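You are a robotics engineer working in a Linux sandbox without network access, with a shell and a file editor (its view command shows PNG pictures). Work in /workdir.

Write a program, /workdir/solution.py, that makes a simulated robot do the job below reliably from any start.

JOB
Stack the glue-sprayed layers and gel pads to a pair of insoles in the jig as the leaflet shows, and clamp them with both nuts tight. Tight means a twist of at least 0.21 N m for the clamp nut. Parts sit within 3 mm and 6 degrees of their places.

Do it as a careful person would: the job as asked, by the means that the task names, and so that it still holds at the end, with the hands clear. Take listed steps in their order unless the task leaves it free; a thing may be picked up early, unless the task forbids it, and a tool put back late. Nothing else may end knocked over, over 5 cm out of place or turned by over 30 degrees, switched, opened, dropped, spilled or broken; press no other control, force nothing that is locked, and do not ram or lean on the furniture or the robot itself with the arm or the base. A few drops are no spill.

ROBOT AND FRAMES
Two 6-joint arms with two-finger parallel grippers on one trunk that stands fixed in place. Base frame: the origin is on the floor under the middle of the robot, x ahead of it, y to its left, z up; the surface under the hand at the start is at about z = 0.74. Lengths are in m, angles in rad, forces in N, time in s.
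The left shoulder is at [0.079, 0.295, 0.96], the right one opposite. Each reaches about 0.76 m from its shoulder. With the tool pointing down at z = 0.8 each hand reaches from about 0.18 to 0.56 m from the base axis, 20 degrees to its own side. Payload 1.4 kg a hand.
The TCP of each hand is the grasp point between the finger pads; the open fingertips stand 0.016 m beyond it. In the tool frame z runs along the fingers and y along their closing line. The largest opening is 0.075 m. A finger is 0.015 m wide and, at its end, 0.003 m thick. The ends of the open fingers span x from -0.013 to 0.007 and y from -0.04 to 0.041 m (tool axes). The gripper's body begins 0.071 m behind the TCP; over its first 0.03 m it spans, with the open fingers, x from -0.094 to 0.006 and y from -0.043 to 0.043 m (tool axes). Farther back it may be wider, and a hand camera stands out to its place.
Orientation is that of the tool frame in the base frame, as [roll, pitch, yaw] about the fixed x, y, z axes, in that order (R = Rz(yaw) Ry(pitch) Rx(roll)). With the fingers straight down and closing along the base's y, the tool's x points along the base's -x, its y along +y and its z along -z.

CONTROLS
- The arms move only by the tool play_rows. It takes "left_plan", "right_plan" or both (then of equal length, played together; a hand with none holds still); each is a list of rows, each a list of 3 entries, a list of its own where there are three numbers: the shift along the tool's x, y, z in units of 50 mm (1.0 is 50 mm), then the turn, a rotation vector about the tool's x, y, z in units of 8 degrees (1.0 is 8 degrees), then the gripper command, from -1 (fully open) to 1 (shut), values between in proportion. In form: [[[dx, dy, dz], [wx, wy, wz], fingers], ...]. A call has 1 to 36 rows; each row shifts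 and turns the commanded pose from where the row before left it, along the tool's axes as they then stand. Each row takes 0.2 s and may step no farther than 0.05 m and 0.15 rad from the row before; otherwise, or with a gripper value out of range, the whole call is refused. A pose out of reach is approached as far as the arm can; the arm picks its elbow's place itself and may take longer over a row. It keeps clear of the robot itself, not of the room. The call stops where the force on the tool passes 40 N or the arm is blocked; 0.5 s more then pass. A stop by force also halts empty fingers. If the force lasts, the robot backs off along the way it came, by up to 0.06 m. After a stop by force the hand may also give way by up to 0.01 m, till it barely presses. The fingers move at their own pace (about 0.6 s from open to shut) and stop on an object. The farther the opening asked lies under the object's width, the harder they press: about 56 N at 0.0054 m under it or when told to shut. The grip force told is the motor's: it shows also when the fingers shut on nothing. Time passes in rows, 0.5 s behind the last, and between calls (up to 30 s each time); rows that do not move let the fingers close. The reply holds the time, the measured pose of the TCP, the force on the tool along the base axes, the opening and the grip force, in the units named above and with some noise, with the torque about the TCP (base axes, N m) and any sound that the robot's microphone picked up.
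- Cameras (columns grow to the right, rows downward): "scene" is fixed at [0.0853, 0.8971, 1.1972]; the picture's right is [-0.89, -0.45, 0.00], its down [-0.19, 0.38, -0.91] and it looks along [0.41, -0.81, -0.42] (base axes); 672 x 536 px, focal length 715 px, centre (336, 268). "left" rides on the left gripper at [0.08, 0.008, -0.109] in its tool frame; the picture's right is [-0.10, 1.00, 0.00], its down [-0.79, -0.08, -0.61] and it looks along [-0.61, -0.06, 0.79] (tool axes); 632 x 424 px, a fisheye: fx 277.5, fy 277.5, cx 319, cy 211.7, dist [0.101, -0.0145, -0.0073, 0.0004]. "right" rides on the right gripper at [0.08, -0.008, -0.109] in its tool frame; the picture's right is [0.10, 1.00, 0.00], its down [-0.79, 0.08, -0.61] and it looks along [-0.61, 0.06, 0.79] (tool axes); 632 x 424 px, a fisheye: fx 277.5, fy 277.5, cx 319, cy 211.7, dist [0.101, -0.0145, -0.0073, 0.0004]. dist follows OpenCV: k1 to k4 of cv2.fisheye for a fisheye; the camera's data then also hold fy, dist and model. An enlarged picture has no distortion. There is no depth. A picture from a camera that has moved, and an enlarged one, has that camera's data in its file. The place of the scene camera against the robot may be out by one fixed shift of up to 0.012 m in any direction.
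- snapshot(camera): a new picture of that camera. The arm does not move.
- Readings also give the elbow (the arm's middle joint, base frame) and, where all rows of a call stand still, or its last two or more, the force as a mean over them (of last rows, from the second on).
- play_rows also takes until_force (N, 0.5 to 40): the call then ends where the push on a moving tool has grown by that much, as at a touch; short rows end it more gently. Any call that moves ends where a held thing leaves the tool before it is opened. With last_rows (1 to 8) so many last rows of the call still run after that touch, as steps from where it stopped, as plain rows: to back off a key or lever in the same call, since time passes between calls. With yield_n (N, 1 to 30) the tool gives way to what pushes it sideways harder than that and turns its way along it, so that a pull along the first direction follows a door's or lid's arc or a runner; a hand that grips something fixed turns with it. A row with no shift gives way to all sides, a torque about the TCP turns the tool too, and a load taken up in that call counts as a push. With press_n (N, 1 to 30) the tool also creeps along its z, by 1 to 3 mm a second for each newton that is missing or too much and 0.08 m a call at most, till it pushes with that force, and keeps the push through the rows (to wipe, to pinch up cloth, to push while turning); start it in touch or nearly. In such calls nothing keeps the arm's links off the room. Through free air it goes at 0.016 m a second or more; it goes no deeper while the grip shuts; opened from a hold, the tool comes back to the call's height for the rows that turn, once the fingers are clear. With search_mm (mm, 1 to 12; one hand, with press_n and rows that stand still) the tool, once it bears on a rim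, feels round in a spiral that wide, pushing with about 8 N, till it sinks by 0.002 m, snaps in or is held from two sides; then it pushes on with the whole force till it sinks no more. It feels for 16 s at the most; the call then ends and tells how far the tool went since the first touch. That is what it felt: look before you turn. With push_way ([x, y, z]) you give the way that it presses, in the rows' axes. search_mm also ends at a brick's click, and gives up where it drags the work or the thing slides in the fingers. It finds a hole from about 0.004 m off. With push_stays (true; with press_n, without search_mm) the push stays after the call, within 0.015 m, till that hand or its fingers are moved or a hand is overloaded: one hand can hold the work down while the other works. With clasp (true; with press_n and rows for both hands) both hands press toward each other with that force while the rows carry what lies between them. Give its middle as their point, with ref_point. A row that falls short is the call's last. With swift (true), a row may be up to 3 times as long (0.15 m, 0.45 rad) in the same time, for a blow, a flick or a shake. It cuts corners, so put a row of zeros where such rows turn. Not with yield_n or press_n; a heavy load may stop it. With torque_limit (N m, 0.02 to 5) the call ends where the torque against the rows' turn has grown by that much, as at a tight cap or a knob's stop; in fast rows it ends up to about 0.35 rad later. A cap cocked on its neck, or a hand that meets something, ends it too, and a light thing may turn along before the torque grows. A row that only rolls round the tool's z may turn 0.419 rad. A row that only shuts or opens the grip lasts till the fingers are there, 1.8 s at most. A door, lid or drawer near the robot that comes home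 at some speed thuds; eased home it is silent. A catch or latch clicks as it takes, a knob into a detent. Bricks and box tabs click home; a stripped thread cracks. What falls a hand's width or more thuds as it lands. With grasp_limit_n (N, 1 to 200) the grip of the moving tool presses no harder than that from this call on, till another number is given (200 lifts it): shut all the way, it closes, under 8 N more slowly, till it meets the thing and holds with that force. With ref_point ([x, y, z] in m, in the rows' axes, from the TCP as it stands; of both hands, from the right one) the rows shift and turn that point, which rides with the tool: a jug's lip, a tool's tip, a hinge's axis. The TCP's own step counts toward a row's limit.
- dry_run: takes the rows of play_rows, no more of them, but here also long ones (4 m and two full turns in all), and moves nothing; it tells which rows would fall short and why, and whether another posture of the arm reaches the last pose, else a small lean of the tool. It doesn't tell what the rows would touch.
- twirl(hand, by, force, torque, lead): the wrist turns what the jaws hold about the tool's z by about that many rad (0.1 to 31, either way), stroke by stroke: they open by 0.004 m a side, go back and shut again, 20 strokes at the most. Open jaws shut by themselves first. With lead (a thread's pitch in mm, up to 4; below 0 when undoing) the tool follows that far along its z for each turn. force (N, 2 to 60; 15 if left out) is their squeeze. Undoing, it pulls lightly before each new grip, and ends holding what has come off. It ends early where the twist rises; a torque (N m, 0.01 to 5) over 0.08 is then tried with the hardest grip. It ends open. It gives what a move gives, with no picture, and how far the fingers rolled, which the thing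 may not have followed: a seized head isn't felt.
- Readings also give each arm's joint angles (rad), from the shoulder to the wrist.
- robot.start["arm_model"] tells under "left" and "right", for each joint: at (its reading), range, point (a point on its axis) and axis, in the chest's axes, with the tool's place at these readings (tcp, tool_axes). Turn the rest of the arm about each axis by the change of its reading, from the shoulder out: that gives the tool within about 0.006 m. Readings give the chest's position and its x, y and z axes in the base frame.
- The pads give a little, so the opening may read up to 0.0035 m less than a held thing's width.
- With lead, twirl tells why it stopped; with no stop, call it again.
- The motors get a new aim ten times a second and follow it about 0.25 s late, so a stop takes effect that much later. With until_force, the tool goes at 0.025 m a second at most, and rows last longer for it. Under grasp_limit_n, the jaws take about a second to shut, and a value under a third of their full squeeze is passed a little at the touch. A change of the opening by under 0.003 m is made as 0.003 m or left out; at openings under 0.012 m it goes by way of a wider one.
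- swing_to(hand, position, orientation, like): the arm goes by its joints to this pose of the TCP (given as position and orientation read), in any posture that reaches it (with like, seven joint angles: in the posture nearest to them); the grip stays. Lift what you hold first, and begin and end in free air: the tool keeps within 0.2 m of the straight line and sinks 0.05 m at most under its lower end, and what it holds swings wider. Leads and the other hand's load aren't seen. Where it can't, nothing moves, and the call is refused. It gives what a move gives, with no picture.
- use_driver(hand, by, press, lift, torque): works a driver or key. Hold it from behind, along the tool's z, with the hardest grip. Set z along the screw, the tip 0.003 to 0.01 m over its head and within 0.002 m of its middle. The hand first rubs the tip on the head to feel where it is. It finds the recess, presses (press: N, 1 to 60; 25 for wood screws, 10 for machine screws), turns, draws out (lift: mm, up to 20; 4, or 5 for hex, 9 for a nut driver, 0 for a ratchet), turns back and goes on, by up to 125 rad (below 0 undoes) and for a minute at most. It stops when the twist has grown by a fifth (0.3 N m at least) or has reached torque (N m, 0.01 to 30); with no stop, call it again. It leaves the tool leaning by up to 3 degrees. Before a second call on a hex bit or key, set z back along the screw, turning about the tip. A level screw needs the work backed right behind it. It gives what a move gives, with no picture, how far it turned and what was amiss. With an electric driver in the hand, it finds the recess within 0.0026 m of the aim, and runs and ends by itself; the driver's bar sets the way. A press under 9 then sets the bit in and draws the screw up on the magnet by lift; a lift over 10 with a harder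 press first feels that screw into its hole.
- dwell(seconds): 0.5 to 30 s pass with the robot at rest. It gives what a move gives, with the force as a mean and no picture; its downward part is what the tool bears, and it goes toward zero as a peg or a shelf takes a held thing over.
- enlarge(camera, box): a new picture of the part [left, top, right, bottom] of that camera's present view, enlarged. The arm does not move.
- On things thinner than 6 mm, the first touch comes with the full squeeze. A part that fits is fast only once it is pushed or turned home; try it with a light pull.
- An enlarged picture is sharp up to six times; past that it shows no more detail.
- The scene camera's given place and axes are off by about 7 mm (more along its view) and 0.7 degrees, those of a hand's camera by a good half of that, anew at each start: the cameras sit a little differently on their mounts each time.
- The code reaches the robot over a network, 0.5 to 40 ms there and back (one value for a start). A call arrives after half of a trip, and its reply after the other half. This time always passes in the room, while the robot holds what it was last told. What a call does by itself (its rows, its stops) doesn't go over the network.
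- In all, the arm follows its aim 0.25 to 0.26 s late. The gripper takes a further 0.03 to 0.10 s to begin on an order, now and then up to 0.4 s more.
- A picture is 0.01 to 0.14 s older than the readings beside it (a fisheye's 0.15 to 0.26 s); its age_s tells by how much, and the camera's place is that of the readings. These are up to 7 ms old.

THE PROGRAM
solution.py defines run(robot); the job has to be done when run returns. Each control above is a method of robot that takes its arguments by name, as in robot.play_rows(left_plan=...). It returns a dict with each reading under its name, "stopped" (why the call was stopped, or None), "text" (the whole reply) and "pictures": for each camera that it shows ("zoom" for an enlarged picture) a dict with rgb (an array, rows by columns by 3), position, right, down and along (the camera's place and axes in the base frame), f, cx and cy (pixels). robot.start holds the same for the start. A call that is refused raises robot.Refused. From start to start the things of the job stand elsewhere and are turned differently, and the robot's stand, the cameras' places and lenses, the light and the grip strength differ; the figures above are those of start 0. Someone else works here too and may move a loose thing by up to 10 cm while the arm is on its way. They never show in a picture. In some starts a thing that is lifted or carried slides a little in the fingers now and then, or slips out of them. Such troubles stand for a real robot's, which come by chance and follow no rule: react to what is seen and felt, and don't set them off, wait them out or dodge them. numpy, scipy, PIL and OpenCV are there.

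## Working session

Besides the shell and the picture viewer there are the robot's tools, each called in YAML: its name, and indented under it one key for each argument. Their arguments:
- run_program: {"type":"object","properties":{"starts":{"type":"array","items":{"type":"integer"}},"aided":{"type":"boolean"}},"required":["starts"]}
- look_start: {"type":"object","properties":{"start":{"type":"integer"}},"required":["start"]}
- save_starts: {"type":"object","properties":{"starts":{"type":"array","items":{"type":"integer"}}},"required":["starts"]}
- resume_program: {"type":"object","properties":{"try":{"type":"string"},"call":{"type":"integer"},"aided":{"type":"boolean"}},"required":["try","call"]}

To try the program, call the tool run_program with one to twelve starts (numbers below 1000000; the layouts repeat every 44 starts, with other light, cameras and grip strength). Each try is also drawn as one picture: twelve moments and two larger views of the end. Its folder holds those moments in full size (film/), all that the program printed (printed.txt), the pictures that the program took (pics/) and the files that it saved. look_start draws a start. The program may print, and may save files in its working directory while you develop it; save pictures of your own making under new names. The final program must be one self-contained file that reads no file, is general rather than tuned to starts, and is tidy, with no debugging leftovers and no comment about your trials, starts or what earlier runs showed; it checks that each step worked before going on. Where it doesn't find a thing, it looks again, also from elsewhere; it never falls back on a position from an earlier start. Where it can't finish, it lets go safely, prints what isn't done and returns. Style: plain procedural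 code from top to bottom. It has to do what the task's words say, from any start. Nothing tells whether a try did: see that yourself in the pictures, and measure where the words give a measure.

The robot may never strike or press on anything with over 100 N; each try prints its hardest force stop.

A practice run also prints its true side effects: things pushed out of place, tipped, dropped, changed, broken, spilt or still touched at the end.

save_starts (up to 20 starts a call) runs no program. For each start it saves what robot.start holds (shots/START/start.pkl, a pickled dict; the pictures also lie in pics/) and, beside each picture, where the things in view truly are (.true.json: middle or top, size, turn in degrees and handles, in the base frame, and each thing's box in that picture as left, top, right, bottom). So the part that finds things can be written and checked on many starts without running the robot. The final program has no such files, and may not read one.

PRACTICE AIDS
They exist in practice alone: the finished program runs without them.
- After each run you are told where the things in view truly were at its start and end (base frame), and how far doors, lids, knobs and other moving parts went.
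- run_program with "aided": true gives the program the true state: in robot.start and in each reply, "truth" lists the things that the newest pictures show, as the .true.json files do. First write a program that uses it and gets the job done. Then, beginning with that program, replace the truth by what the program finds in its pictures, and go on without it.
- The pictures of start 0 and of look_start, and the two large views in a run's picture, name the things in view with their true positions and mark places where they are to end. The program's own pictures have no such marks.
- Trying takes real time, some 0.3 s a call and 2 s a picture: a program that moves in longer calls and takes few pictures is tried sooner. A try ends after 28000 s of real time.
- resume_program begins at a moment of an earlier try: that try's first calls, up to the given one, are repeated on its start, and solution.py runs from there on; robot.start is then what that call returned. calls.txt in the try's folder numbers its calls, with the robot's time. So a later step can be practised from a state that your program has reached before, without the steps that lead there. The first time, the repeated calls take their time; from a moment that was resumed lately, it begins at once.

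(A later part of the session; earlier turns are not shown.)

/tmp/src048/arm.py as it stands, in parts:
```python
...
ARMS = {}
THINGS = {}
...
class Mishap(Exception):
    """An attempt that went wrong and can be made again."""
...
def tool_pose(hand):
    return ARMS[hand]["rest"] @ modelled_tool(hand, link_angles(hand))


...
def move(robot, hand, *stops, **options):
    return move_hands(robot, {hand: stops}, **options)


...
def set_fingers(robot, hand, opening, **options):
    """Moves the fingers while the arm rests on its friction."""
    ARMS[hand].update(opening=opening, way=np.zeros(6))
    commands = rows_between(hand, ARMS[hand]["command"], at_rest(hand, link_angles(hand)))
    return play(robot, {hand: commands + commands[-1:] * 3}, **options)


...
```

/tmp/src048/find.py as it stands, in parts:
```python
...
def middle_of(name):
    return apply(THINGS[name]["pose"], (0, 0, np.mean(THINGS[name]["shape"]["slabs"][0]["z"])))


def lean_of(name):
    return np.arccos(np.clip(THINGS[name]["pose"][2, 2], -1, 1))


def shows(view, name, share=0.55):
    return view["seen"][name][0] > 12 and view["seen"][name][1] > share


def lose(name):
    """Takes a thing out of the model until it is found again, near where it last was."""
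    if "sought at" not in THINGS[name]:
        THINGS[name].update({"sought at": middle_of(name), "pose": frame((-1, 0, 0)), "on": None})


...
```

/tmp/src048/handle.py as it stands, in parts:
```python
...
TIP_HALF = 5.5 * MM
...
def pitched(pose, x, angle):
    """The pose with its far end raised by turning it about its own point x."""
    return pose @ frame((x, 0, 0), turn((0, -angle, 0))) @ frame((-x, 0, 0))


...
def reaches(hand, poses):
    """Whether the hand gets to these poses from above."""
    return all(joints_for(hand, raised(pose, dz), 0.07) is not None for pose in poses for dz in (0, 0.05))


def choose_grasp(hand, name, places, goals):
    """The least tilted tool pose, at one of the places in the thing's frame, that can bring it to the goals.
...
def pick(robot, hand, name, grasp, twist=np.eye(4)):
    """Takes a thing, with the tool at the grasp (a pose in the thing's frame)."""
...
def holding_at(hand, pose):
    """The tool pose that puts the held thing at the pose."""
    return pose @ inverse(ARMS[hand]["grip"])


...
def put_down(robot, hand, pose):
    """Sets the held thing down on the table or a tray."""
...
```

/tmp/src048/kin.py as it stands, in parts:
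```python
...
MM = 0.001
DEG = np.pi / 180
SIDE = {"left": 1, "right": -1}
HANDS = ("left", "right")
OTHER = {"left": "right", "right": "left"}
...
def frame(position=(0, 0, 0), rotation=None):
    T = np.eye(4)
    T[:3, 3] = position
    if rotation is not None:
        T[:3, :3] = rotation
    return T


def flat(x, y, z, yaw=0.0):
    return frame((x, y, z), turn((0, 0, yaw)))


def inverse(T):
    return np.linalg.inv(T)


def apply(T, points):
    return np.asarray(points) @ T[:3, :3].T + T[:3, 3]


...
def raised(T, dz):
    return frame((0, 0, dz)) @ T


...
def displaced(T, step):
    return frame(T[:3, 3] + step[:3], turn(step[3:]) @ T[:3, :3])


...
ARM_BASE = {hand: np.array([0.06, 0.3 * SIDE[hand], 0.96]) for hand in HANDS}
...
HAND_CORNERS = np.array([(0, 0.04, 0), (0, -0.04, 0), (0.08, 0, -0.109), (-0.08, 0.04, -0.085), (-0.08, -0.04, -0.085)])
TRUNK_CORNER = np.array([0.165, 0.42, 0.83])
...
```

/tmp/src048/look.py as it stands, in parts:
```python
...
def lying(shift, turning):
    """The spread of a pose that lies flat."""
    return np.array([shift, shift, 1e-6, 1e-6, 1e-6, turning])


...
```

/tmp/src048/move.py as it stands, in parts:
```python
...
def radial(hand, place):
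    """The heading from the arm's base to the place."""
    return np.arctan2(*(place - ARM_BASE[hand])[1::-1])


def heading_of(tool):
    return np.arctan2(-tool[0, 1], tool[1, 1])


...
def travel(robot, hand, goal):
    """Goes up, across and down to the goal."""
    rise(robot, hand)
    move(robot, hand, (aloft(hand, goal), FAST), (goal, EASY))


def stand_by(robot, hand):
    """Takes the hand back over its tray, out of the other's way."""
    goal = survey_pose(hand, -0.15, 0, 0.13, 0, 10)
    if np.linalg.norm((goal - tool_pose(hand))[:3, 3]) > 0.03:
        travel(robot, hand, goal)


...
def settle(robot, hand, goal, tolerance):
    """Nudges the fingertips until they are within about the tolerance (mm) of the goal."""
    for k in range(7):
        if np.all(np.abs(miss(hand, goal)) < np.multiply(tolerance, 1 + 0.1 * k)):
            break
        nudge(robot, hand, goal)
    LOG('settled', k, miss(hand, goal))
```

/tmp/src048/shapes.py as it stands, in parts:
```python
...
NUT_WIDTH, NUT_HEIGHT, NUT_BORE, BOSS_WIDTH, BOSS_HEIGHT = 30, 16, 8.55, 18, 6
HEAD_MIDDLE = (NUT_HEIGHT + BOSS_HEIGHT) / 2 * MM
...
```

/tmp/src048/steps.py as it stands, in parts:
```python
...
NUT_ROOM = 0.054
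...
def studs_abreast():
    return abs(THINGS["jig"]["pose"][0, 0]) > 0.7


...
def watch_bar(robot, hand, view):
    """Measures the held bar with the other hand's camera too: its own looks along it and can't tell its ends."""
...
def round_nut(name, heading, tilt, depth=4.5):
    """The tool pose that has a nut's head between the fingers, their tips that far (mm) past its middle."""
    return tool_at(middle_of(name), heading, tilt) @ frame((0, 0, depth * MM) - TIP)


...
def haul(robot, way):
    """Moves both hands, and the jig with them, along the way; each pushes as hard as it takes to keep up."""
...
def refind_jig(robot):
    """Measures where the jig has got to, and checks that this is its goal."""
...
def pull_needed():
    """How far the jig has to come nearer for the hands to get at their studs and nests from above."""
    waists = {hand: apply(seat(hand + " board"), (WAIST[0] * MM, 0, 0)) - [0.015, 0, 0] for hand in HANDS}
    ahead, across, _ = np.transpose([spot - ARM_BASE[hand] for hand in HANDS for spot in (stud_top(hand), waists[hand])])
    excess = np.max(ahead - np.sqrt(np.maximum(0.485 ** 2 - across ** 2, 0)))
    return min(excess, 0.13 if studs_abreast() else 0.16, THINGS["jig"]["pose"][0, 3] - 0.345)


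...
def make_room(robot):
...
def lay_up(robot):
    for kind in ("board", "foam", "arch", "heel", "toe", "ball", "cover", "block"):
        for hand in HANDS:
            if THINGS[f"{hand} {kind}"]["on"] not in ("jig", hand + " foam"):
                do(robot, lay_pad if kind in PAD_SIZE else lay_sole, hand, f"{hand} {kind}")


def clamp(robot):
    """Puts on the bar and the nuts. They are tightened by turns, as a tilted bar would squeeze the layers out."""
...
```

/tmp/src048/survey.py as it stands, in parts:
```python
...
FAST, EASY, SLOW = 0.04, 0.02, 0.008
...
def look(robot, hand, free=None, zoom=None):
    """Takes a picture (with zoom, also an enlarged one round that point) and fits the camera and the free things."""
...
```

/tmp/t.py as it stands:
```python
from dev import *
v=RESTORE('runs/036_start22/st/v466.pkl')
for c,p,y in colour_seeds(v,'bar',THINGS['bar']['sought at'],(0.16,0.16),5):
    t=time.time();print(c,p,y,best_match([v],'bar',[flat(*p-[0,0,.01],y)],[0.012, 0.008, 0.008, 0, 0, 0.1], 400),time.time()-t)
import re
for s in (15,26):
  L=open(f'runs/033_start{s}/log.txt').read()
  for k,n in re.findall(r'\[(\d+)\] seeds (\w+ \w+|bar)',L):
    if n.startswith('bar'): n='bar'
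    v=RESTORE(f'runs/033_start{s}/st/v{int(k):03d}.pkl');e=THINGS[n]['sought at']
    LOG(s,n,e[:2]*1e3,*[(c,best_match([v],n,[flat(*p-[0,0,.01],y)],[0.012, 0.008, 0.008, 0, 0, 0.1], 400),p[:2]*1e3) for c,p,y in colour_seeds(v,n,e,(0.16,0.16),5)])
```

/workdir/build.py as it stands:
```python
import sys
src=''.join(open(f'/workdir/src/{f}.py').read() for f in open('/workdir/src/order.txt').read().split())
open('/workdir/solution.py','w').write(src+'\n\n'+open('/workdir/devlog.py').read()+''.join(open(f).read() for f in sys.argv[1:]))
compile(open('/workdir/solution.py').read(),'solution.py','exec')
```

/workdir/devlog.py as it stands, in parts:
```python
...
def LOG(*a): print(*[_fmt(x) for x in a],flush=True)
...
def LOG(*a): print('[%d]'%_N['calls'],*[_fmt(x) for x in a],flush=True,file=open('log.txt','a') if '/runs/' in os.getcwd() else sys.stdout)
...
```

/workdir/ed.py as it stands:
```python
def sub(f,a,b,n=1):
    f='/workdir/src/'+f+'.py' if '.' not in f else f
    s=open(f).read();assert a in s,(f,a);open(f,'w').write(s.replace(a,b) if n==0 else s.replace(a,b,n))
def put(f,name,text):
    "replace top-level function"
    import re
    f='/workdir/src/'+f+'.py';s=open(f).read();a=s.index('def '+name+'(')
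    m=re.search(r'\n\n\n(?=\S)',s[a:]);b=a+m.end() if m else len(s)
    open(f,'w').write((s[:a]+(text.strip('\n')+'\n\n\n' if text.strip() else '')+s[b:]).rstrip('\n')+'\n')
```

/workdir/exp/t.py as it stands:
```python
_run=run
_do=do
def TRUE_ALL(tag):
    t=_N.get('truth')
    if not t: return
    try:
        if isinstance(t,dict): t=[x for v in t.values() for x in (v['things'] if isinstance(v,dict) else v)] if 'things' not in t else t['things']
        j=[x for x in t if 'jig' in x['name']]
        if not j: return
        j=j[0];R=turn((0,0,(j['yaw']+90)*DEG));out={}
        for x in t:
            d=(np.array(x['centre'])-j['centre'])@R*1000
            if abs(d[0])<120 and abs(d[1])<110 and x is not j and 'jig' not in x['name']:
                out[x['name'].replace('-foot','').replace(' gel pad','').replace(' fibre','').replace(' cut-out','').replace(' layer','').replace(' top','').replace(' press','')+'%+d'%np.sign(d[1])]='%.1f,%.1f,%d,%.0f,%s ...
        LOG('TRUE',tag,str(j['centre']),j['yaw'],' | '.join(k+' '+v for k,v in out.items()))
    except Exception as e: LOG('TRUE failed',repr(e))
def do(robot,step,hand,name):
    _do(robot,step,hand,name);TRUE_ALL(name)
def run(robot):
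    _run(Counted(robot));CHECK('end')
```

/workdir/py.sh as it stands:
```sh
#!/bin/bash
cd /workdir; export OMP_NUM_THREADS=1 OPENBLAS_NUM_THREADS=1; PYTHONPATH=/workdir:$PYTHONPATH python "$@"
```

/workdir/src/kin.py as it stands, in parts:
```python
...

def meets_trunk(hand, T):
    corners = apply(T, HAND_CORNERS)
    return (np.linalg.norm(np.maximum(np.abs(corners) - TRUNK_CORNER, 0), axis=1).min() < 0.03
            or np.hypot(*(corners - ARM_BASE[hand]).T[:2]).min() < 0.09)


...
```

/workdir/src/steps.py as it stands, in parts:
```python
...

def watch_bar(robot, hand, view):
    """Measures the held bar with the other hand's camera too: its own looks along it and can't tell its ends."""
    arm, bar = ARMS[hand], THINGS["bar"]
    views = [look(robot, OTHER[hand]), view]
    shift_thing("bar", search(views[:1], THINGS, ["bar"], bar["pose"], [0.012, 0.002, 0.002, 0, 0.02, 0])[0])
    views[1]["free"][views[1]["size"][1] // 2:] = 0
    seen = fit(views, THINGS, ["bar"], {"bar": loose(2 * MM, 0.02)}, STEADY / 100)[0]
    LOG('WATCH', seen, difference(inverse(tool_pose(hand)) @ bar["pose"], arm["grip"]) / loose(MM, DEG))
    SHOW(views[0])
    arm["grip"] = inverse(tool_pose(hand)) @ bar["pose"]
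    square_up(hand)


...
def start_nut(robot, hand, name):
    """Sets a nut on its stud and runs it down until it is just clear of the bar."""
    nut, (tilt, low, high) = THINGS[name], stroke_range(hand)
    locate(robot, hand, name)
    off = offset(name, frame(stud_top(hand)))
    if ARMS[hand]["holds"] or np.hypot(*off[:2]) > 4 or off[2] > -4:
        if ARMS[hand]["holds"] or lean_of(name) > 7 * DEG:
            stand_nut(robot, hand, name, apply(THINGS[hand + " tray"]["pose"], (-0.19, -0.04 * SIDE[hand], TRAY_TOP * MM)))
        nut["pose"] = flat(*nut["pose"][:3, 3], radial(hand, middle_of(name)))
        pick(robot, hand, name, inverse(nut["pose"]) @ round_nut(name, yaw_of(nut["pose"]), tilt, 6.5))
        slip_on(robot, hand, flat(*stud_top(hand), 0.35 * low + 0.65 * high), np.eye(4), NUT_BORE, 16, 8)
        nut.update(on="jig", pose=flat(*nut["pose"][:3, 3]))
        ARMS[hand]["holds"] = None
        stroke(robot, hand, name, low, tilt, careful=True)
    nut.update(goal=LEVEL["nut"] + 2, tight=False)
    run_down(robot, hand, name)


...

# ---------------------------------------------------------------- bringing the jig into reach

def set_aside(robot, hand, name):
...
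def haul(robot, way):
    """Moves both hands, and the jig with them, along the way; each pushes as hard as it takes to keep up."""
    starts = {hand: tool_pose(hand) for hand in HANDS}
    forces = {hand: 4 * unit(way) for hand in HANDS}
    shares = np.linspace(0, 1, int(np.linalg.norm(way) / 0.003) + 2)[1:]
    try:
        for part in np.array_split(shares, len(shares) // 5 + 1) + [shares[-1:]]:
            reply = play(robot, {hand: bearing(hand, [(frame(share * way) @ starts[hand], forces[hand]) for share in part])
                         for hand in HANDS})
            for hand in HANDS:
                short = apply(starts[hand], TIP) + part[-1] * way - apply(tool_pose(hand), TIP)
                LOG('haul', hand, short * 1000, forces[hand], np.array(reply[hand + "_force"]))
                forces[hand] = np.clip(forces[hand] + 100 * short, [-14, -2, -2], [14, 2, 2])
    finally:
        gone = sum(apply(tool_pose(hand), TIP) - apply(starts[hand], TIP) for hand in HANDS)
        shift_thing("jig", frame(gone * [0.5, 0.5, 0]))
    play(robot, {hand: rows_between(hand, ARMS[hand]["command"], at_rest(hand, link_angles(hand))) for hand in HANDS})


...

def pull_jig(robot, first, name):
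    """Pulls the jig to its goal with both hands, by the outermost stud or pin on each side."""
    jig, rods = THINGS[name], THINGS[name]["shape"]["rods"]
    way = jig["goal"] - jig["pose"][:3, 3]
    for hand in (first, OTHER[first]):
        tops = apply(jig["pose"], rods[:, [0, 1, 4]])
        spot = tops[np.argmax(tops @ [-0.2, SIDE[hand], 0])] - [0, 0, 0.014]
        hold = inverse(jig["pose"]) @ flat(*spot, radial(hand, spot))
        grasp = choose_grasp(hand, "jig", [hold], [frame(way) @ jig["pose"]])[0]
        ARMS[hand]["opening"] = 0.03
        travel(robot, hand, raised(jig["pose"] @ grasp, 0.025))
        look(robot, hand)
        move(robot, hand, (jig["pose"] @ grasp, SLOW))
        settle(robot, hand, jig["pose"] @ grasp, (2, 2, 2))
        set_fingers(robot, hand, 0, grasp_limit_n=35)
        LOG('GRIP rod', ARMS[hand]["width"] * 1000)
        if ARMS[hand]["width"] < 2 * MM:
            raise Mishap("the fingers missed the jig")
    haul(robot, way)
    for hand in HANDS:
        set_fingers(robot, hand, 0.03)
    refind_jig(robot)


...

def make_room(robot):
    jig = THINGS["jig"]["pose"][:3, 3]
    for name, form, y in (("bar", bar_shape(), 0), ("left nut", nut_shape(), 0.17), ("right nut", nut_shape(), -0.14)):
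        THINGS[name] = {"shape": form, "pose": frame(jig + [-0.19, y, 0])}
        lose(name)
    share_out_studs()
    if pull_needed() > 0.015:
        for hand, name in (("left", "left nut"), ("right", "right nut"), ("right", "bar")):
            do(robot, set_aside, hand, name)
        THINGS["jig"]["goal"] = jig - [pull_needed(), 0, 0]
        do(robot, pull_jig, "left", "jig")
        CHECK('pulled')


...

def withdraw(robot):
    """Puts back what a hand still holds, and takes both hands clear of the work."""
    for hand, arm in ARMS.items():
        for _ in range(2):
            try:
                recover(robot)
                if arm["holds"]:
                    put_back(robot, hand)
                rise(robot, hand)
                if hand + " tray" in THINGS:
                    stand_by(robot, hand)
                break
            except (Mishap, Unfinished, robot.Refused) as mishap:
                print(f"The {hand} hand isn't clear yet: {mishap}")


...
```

```bash
cd /workdir && cat > /tmp/e.py <<'E'
from ed import *
put('kin','meets_trunk','''
def meets_trunk(hand, T, gap):
    corners = apply(T, HAND_CORNERS)
    return (np.linalg.norm(np.maximum(np.abs(corners) - TRUNK_CORNER, 0), axis=1).min() < 0.025 + gap
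            or np.hypot(*(corners - ARM_BASE[hand]).T[:2]).min() < 0.09)
''')
sub('kin','meets_trunk(hand, T):\n        return None','meets_trunk(hand, T, margin / 4):\n        return None')
sub('steps','''            watch_bar(robot, hand, view)
''','''            watch_bar(robot, hand, view)
    stand_by(robot, OTHER[hand])
''')
put('steps','stand_nut','''
def head_height(lean):
    """How high the middle of a nut's head is over what the nut rests on at that lean."""
    aside, up = abs(np.sin(lean)) / 2, np.cos(lean) / 2
    return max(BOSS_WIDTH * aside + (NUT_HEIGHT + BOSS_HEIGHT) * up,
               NUT_WIDTH * aside + (NUT_HEIGHT - BOSS_HEIGHT) * abs(up)) * MM


def take_nut(robot, hand, name):
    """Takes a nut however it lies, with the tool as nearly along its axis as the arm allows."""
    nut, lean = THINGS[name], lean_of(name)
    away = radial(hand, middle_of(name)) / 2 if np.sin(lean) < 0.12 else np.arctan2(*-nut["pose"][1::-1, 2])
    ways = [(abs(sign * lean - tilt), away + back, sign * lean, tilt) for sign, back in ((1, 0), (-1, np.pi))
            for tilt in np.arange(-25, 46, 5) * DEG if reaches(hand, [round_nut(name, away + back, tilt, 6.5)])]
    if not ways:
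        raise Mishap(f"the {hand} hand can't reach the {name}")
    _, heading, lean, tilt = min(ways)
    depth = min(6.5, (head_height(lean) - TIP_HALF * abs(np.sin(tilt)) - MM) / np.cos(tilt) / MM)
    nut["pose"] = pitched(flat(*middle_of(name), heading), 0, lean) @ frame((0, 0, -HEAD_MIDDLE))
    LOG('nut grasp', heading / DEG, tilt / DEG, lean / DEG)
    pick(robot, hand, name, inverse(nut["pose"]) @ round_nut(name, heading, tilt, depth))


def stand_nut(robot, hand, name, spot):
    """Sets a nut down at the spot, as nearly upright as the arm allows, and checks that it stands."""
    if ARMS[hand]["holds"] != name:
        take_nut(robot, hand, name)
    for lean in sorted(np.arange(-180, 181, 5) * DEG, key=abs):
        pose = pitched(flat(*spot + [0, 0, head_height(lean)]), 0, lean) @ frame((0, 0, -HEAD_MIDDLE))
        tool = holding_at(hand, pose)
        if -27 * DEG < np.arctan2(tool[0, 2], -tool[2, 2]) < 42 * DEG and reaches(hand, [tool]):
            break
    else:
        raise Mishap(f"the {hand} hand can't set the {name} down")
    LOG('nut lean left', lean / DEG)
    put_down(robot, hand, pose)
    THINGS[name]["pose"] = flat(*THINGS[name]["pose"][:2, 3], spot[2])
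    move(robot, hand, (raised(tool_pose(hand), 0.03), EASY))
    view = look(robot, hand, {name: lying(2 * MM, 0.05)})
    LOG('STOOD', name, view["seen"][name], (THINGS[name]["pose"][:3, 3] - spot) * 1000)
    if abs(lean) > 60 * DEG or not shows(view, name, 0.6):
        lose(name)
        raise Mishap(f"the {name} doesn't stand upright")
''')
sub('steps','''    starts = {hand: tool_pose(hand) for hand in HANDS}
''','''    starts = {hand: displaced(tool_pose(hand), np.array([0, 0, 0, 0, 0, TIGHTENING_BIAS])) for hand in HANDS}
''')
sub('steps','''# ---------------------------------------------------------------- bringing the jig into reach
''','''# ---------------------------------------------------------------- bringing the jig into reach, and back

# Hands that move the jig twist clockwise by this much (rad), so that they can't loosen the nuts.
TIGHTENING_BIAS = -0.015

''')
put('steps','pull_jig','''
def move_jig(robot, first, name):
    """Slides the jig to its goal with both hands, by the outermost nut, stud or pin on each side."""
    jig, rods = THINGS[name], THINGS[name]["shape"]["rods"]
    way = jig["goal"] - jig["pose"][:3, 3]
    opening, depth = (NUT_ROOM, 0.012) if THINGS["bar"]["on"] == name else (0.03, 0.014)
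    for hand in (first, OTHER[first]):
        tops = apply(jig["pose"], rods[:, [0, 1, 4]])
        spot = tops[np.argmax(tops @ [-0.2, SIDE[hand], 0])] - [0, 0, depth]
        hold = inverse(jig["pose"]) @ flat(*spot, radial(hand, spot + np.maximum(way, 0)))
        grasp = choose_grasp(hand, name, [hold], [frame(way) @ jig["pose"]])[0]
        ARMS[hand]["opening"] = opening
        travel(robot, hand, raised(jig["pose"] @ grasp, 0.025))
        look(robot, hand)
        move(robot, hand, (jig["pose"] @ grasp, SLOW))
        settle(robot, hand, jig["pose"] @ grasp, (2, 2, 2))
        set_fingers(robot, hand, 0, grasp_limit_n=35)
        LOG('GRIP rod', ARMS[hand]["width"] * 1000)
        if ARMS[hand]["width"] < 2 * MM:
            raise Mishap("the fingers missed the jig")
    haul(robot, way)
    for hand in HANDS:
        set_fingers(robot, hand, opening)
    refind_jig(robot)
''')
sub('steps','''        THINGS["jig"]["goal"] = jig - [pull_needed(), 0, 0]
        do(robot, pull_jig, "left", "jig")
''','''        THINGS["jig"]["goal"] = jig - [pull_needed(), 0, 0]
        do(robot, move_jig, "left", "jig")
''')
sub('steps','''def withdraw(robot):''','''def return_jig(robot, home):
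    """Slides the jig back to about where it stood, if both hands can hold its nuts at once."""
    if studs_abreast() and np.linalg.norm(home - THINGS["jig"]["pose"][:3, 3]) > 0.04:
        THINGS["jig"]["goal"] = home - [0.015, 0, 0]
        do(robot, move_jig, "left", "jig")


def withdraw(robot):''')
sub('steps','''        make_room(robot)
        lay_up(robot)
        clamp(robot)
        print("The insoles are laid up and both nuts are tight.")
''','''        home = THINGS["jig"]["pose"][:3, 3]
        make_room(robot)
        lay_up(robot)
        clamp(robot)
        print("The insoles are laid up and both nuts are tight.")
        return_jig(robot, home)
''')
sub('steps',"LOG('haul', hand, short * 1000, forces[hand], np.array(reply[hand + \"_force\"]))","LOG('haul', hand, short * 1000, forces[hand], np.array(reply[hand + \"_force\"]), reply[hand + '_moment'][2], (heading_of(tool_pose(hand)) - heading_of(starts[hand])) / DEG, ARMS[hand]['width'] * 1000)")
E
PYTHONPATH=. python /tmp/e.py && python build.py exp/t.py && ./py.sh mock.py "[0]" "[(0.545,0.06),(0.595,0.01),(0.545,0.01),(0.595,-0.09),(0.595,-0.04),(0.495,0.01),(0.645,-0.04),(0.645,0.06),(0.495,-0.09)]" v; ./py.sh mock.py "[180]" "[(0.465,-0.09),(0.565,0.01)]" v;  ./py.sh mock.py "[-94,90]" "[(0.576,0.01),(0.5,-0.04)]" v; cat dev.py
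```

```text
0.545 0.06 0 ok [   0. -113.   77.] [  8. -63. 127.] bba4 jji10 jji20 lbo6 rbo12 lfo6 rfo10 lar0 rar0 lhe0 rhe0 lto2 rto16 lba0 rba8 lco12 rco10 lbl0 rbl12/12 bba26 jji8 jji18
0.595 0.01 0 ok [   8. -118.   72.] [  8. -70. 120.] bba14 jji24 jji26 lbo20 rbo20 lfo18 rfo18 lar0 rar0 lhe0 rhe0 lto12 rto14 lba4 rba6 lco20 rco18 lbl6 rbl10 bba26 jji22 jji24
0.545 0.01 0 ok [   8. -118.   72.] [  8. -70. 120.] bba4 jji14 jji16 lbo8 rbo8 lfo6 rfo8 lar0 rar0 lhe0 rhe0 lto12 rto14 lba4 rba6 lco8 rco8 lbl6 rbl10 bba26 jji12 jji14
0.595 -0.09 0 ok [  12. -130.   60.] [  0. -80. 110.] bba30 jji34 jji20 lbo26 rbo18 lfo20 rfo18 lar2 rar0 lhe0 rhe8 lto20 rto2 lba12 rba0 lco18 rco24 lbl16/-12 rbl0 bba30 jji30 jji16
0.595 -0.04 0 ok [   8. -124.   66.] [  0. -75. 115.] bba22 jji28 jji22 lbo22 rbo18 lfo18 rfo18 lar0 rar0 lhe0 rhe2 lto16 rto6 lba8 rba0 lco18 rco20 lbl10/-6 rbl0 bba22 jji26 jji20
0.495 0.01 0 ok [   8. -118.   72.] [  8. -70. 120.] lbo4 rbo6 lfo4 rfo8 lar0 rar0 lhe0 rhe0 lto12 rto14 lba4 rba6 lco4 rco8 lbl6 rbl8 bba24
0.645 -0.04 0 ok [ 24. -98.  47.] [  8. -76. 114.] bba32 jji38 jji32 lbo34 rbo30 lfo28 rfo28 lar4 rar0 lhe10 rhe14 lto22 rto12 lba14 rba4 lco28 rco32 lbl18/-6 rbl6 bba32 jji36 jji30
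0.645 0.06 0 ok [   8. -112.   78.] [ 28. -41.  99.] bba28 jji32 jji40 lbo28 rbo34 lfo28 rfo30 lar2 rar6 lhe16 rhe8 lto12 rto24 lba2 rba16 lco32 rco28 lbl4 rbl22/12 bba40 jji28 jji38
0.495 -0.09 0 ok [   8. -131.   59.] [  0. -80. 110.] bba8 jji14 jji0 lbo10 rbo0 lfo12 rfo0 lar0 rar0 lhe0 rhe0 lto16 rto0 lba8 rba0 lco12 rco4 lbl12/-18 rbl0 bba8 jji12 jji0
0.465 -0.09 180 ok [   0. -140.   50.] [  0. -74. 116.] bba2 jji10 jji0 lbo0 lbo34/-6 rbo0 rbo0 lfo0 lfo34/-6 rfo0 rfo0 lar8 rar0 lhe16 rhe0 lto0 rto0 lba0 rba0 lco0 lco34/-6 rco0 rco0 lbl36 rbl0 bba2 jji6 jji0
0.565 0.01 180 ok [   0. -122.   68.] [  0. -66. 124.] bba8 jji18 jji20 lbo12 lbo24 rbo14 rbo28 lfo10 lfo24 rfo10 rfo28 lar2 rar6 lhe12 rhe14 lto0 rto0 lba0 rba0 lco14 lco24 rco12 rco30 lbl26 rbl30 bba8 jji16 jji18
0.576 0.01 -94 ok [ 40. -98.  32.] [  0. -44. 146.] bba10 jji8 jji6 lbo14 rbo16 rbo4 lfo14 rfo14 rfo4 lar0 rar0 lhe0 rhe0 lto10 rto0 lba4 rba0 lco16 rco14 rco4 lbl6 rbl4 bba10
0.5 -0.04 -94 ok [   0. -153.   37.] [  8. -64. 126.] bba0 jji0 jji0 lbo4 rbo0 rbo0 lfo4 rfo0 rfo0 lar0 rar0 lhe0 rhe0 lto10 rto0 lba4 rba0 lco6 rco0 rco0 lbl6/-6 rbl0 bba0
0.576 0.01 90 ok [ 32. -92.  28.] [  0. -44. 146.] bba10 jji6 jji8 lbo14 lbo0 rbo16 lfo14 lfo0 rfo14 lar0 rar0 lhe0 rhe0 lto0 rto14 lba0 rba8 lco16 lco0 rco14 lbl0 rbl10 bba10
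0.5 -0.04 90 ok [   0. -154.   36.] [  8. -63. 127.] bba0 jji0 jji0 lbo0 lbo0 rbo0 lfo0 lfo0 rfo0 lar0 rar0 lhe0 rhe0 lto0 rto0 lba0 rba0 lco0 lco2 rco0 lbl2 rbl0 bba0
import json,pickle,glob,sys,os,time
from PIL import Image
_here=os.path.dirname(os.path.abspath(__file__))
for _f in open(_here+'/src/order.txt').read().split():
    exec(compile(open(f'{_here}/src/{_f}.py').read(),f'{_here}/src/{_f}.py','exec'))
exec(open(_here+'/devlog.py').read())
np.set_printoptions(precision=3,suppress=True,linewidth=170)
def loadpic(f):
    d=json.load(open(f.replace('.png','.json')));d['rgb']=np.array(Image.open(f).convert('RGB'));return d
def loadview(f): return make_view(loadpic(f))
def save(f,m): Image.fromarray(np.clip(m,0,255).astype('u1')).save(f if '/' in f else _here+'/pics/'+f)
def tile(ims,cols):
    h=max(m.shape[0] for m in ims);w=max(m.shape[1] for m in ims)
    M=np.zeros((h*((len(ims)+cols-1)//cols),w*cols,3),'u1')
    for i,m in enumerate(ims):
        if m.ndim==2: m=np.dstack([m]*3)
        M[i//cols*h:i//cols*h+m.shape[0],i%cols*w:i%cols*w+m.shape[1]]=np.clip(m,0,255)
    return M
def ortho(v,T,x0,x1,y0,y1,res,grid=0.01):
    X,Y=np.meshgrid(np.arange(x0,x1,res),np.arange(y1,y0,-res))
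    m=np.clip(sample(v['rgb'],project(v,apply(T,np.stack([X,Y,X*0],-1))))*1.3,0,255).astype('u1')
    if grid:
        for x in np.arange(np.ceil(x0/grid),x1/grid):
            for y in np.arange(np.ceil(y0/grid),y1/grid):
                cv2.circle(m,(int(round((x*grid-x0)/res)),int(round((y1-y*grid)/res))),1 if (x%5 or y%5) else 2,(0,255,255) if (x%5 or y%5) else (255,0,0),-1)
    return m
```

```bash
cd /workdir && cat > /tmp/e.py <<'E'
from ed import *
sub('steps','''        if ARMS[hand]["holds"] or lean_of(name) > 7 * DEG:
''','''        handy = lean_of(name) < 7 * DEG and reaches(hand, [round_nut(name, radial(hand, middle_of(name)), tilt, 6.5)])
        if ARMS[hand]["holds"] or not handy:
''')
E
PYTHONPATH=. python /tmp/e.py && python build.py exp/t.py && ./py.sh mock.py "[0]" "[(0.495,0.01),(0.645,-0.04)]"; rm -rf /tmp/src049; cp -r src /tmp/src049
```

```text
0.495 0.01 0 ok [   8. -118.   72.] [  8. -70. 120.] 
0.645 -0.04 0 ok [ 24. -98.  47.] [  8. -76. 114.] 
```

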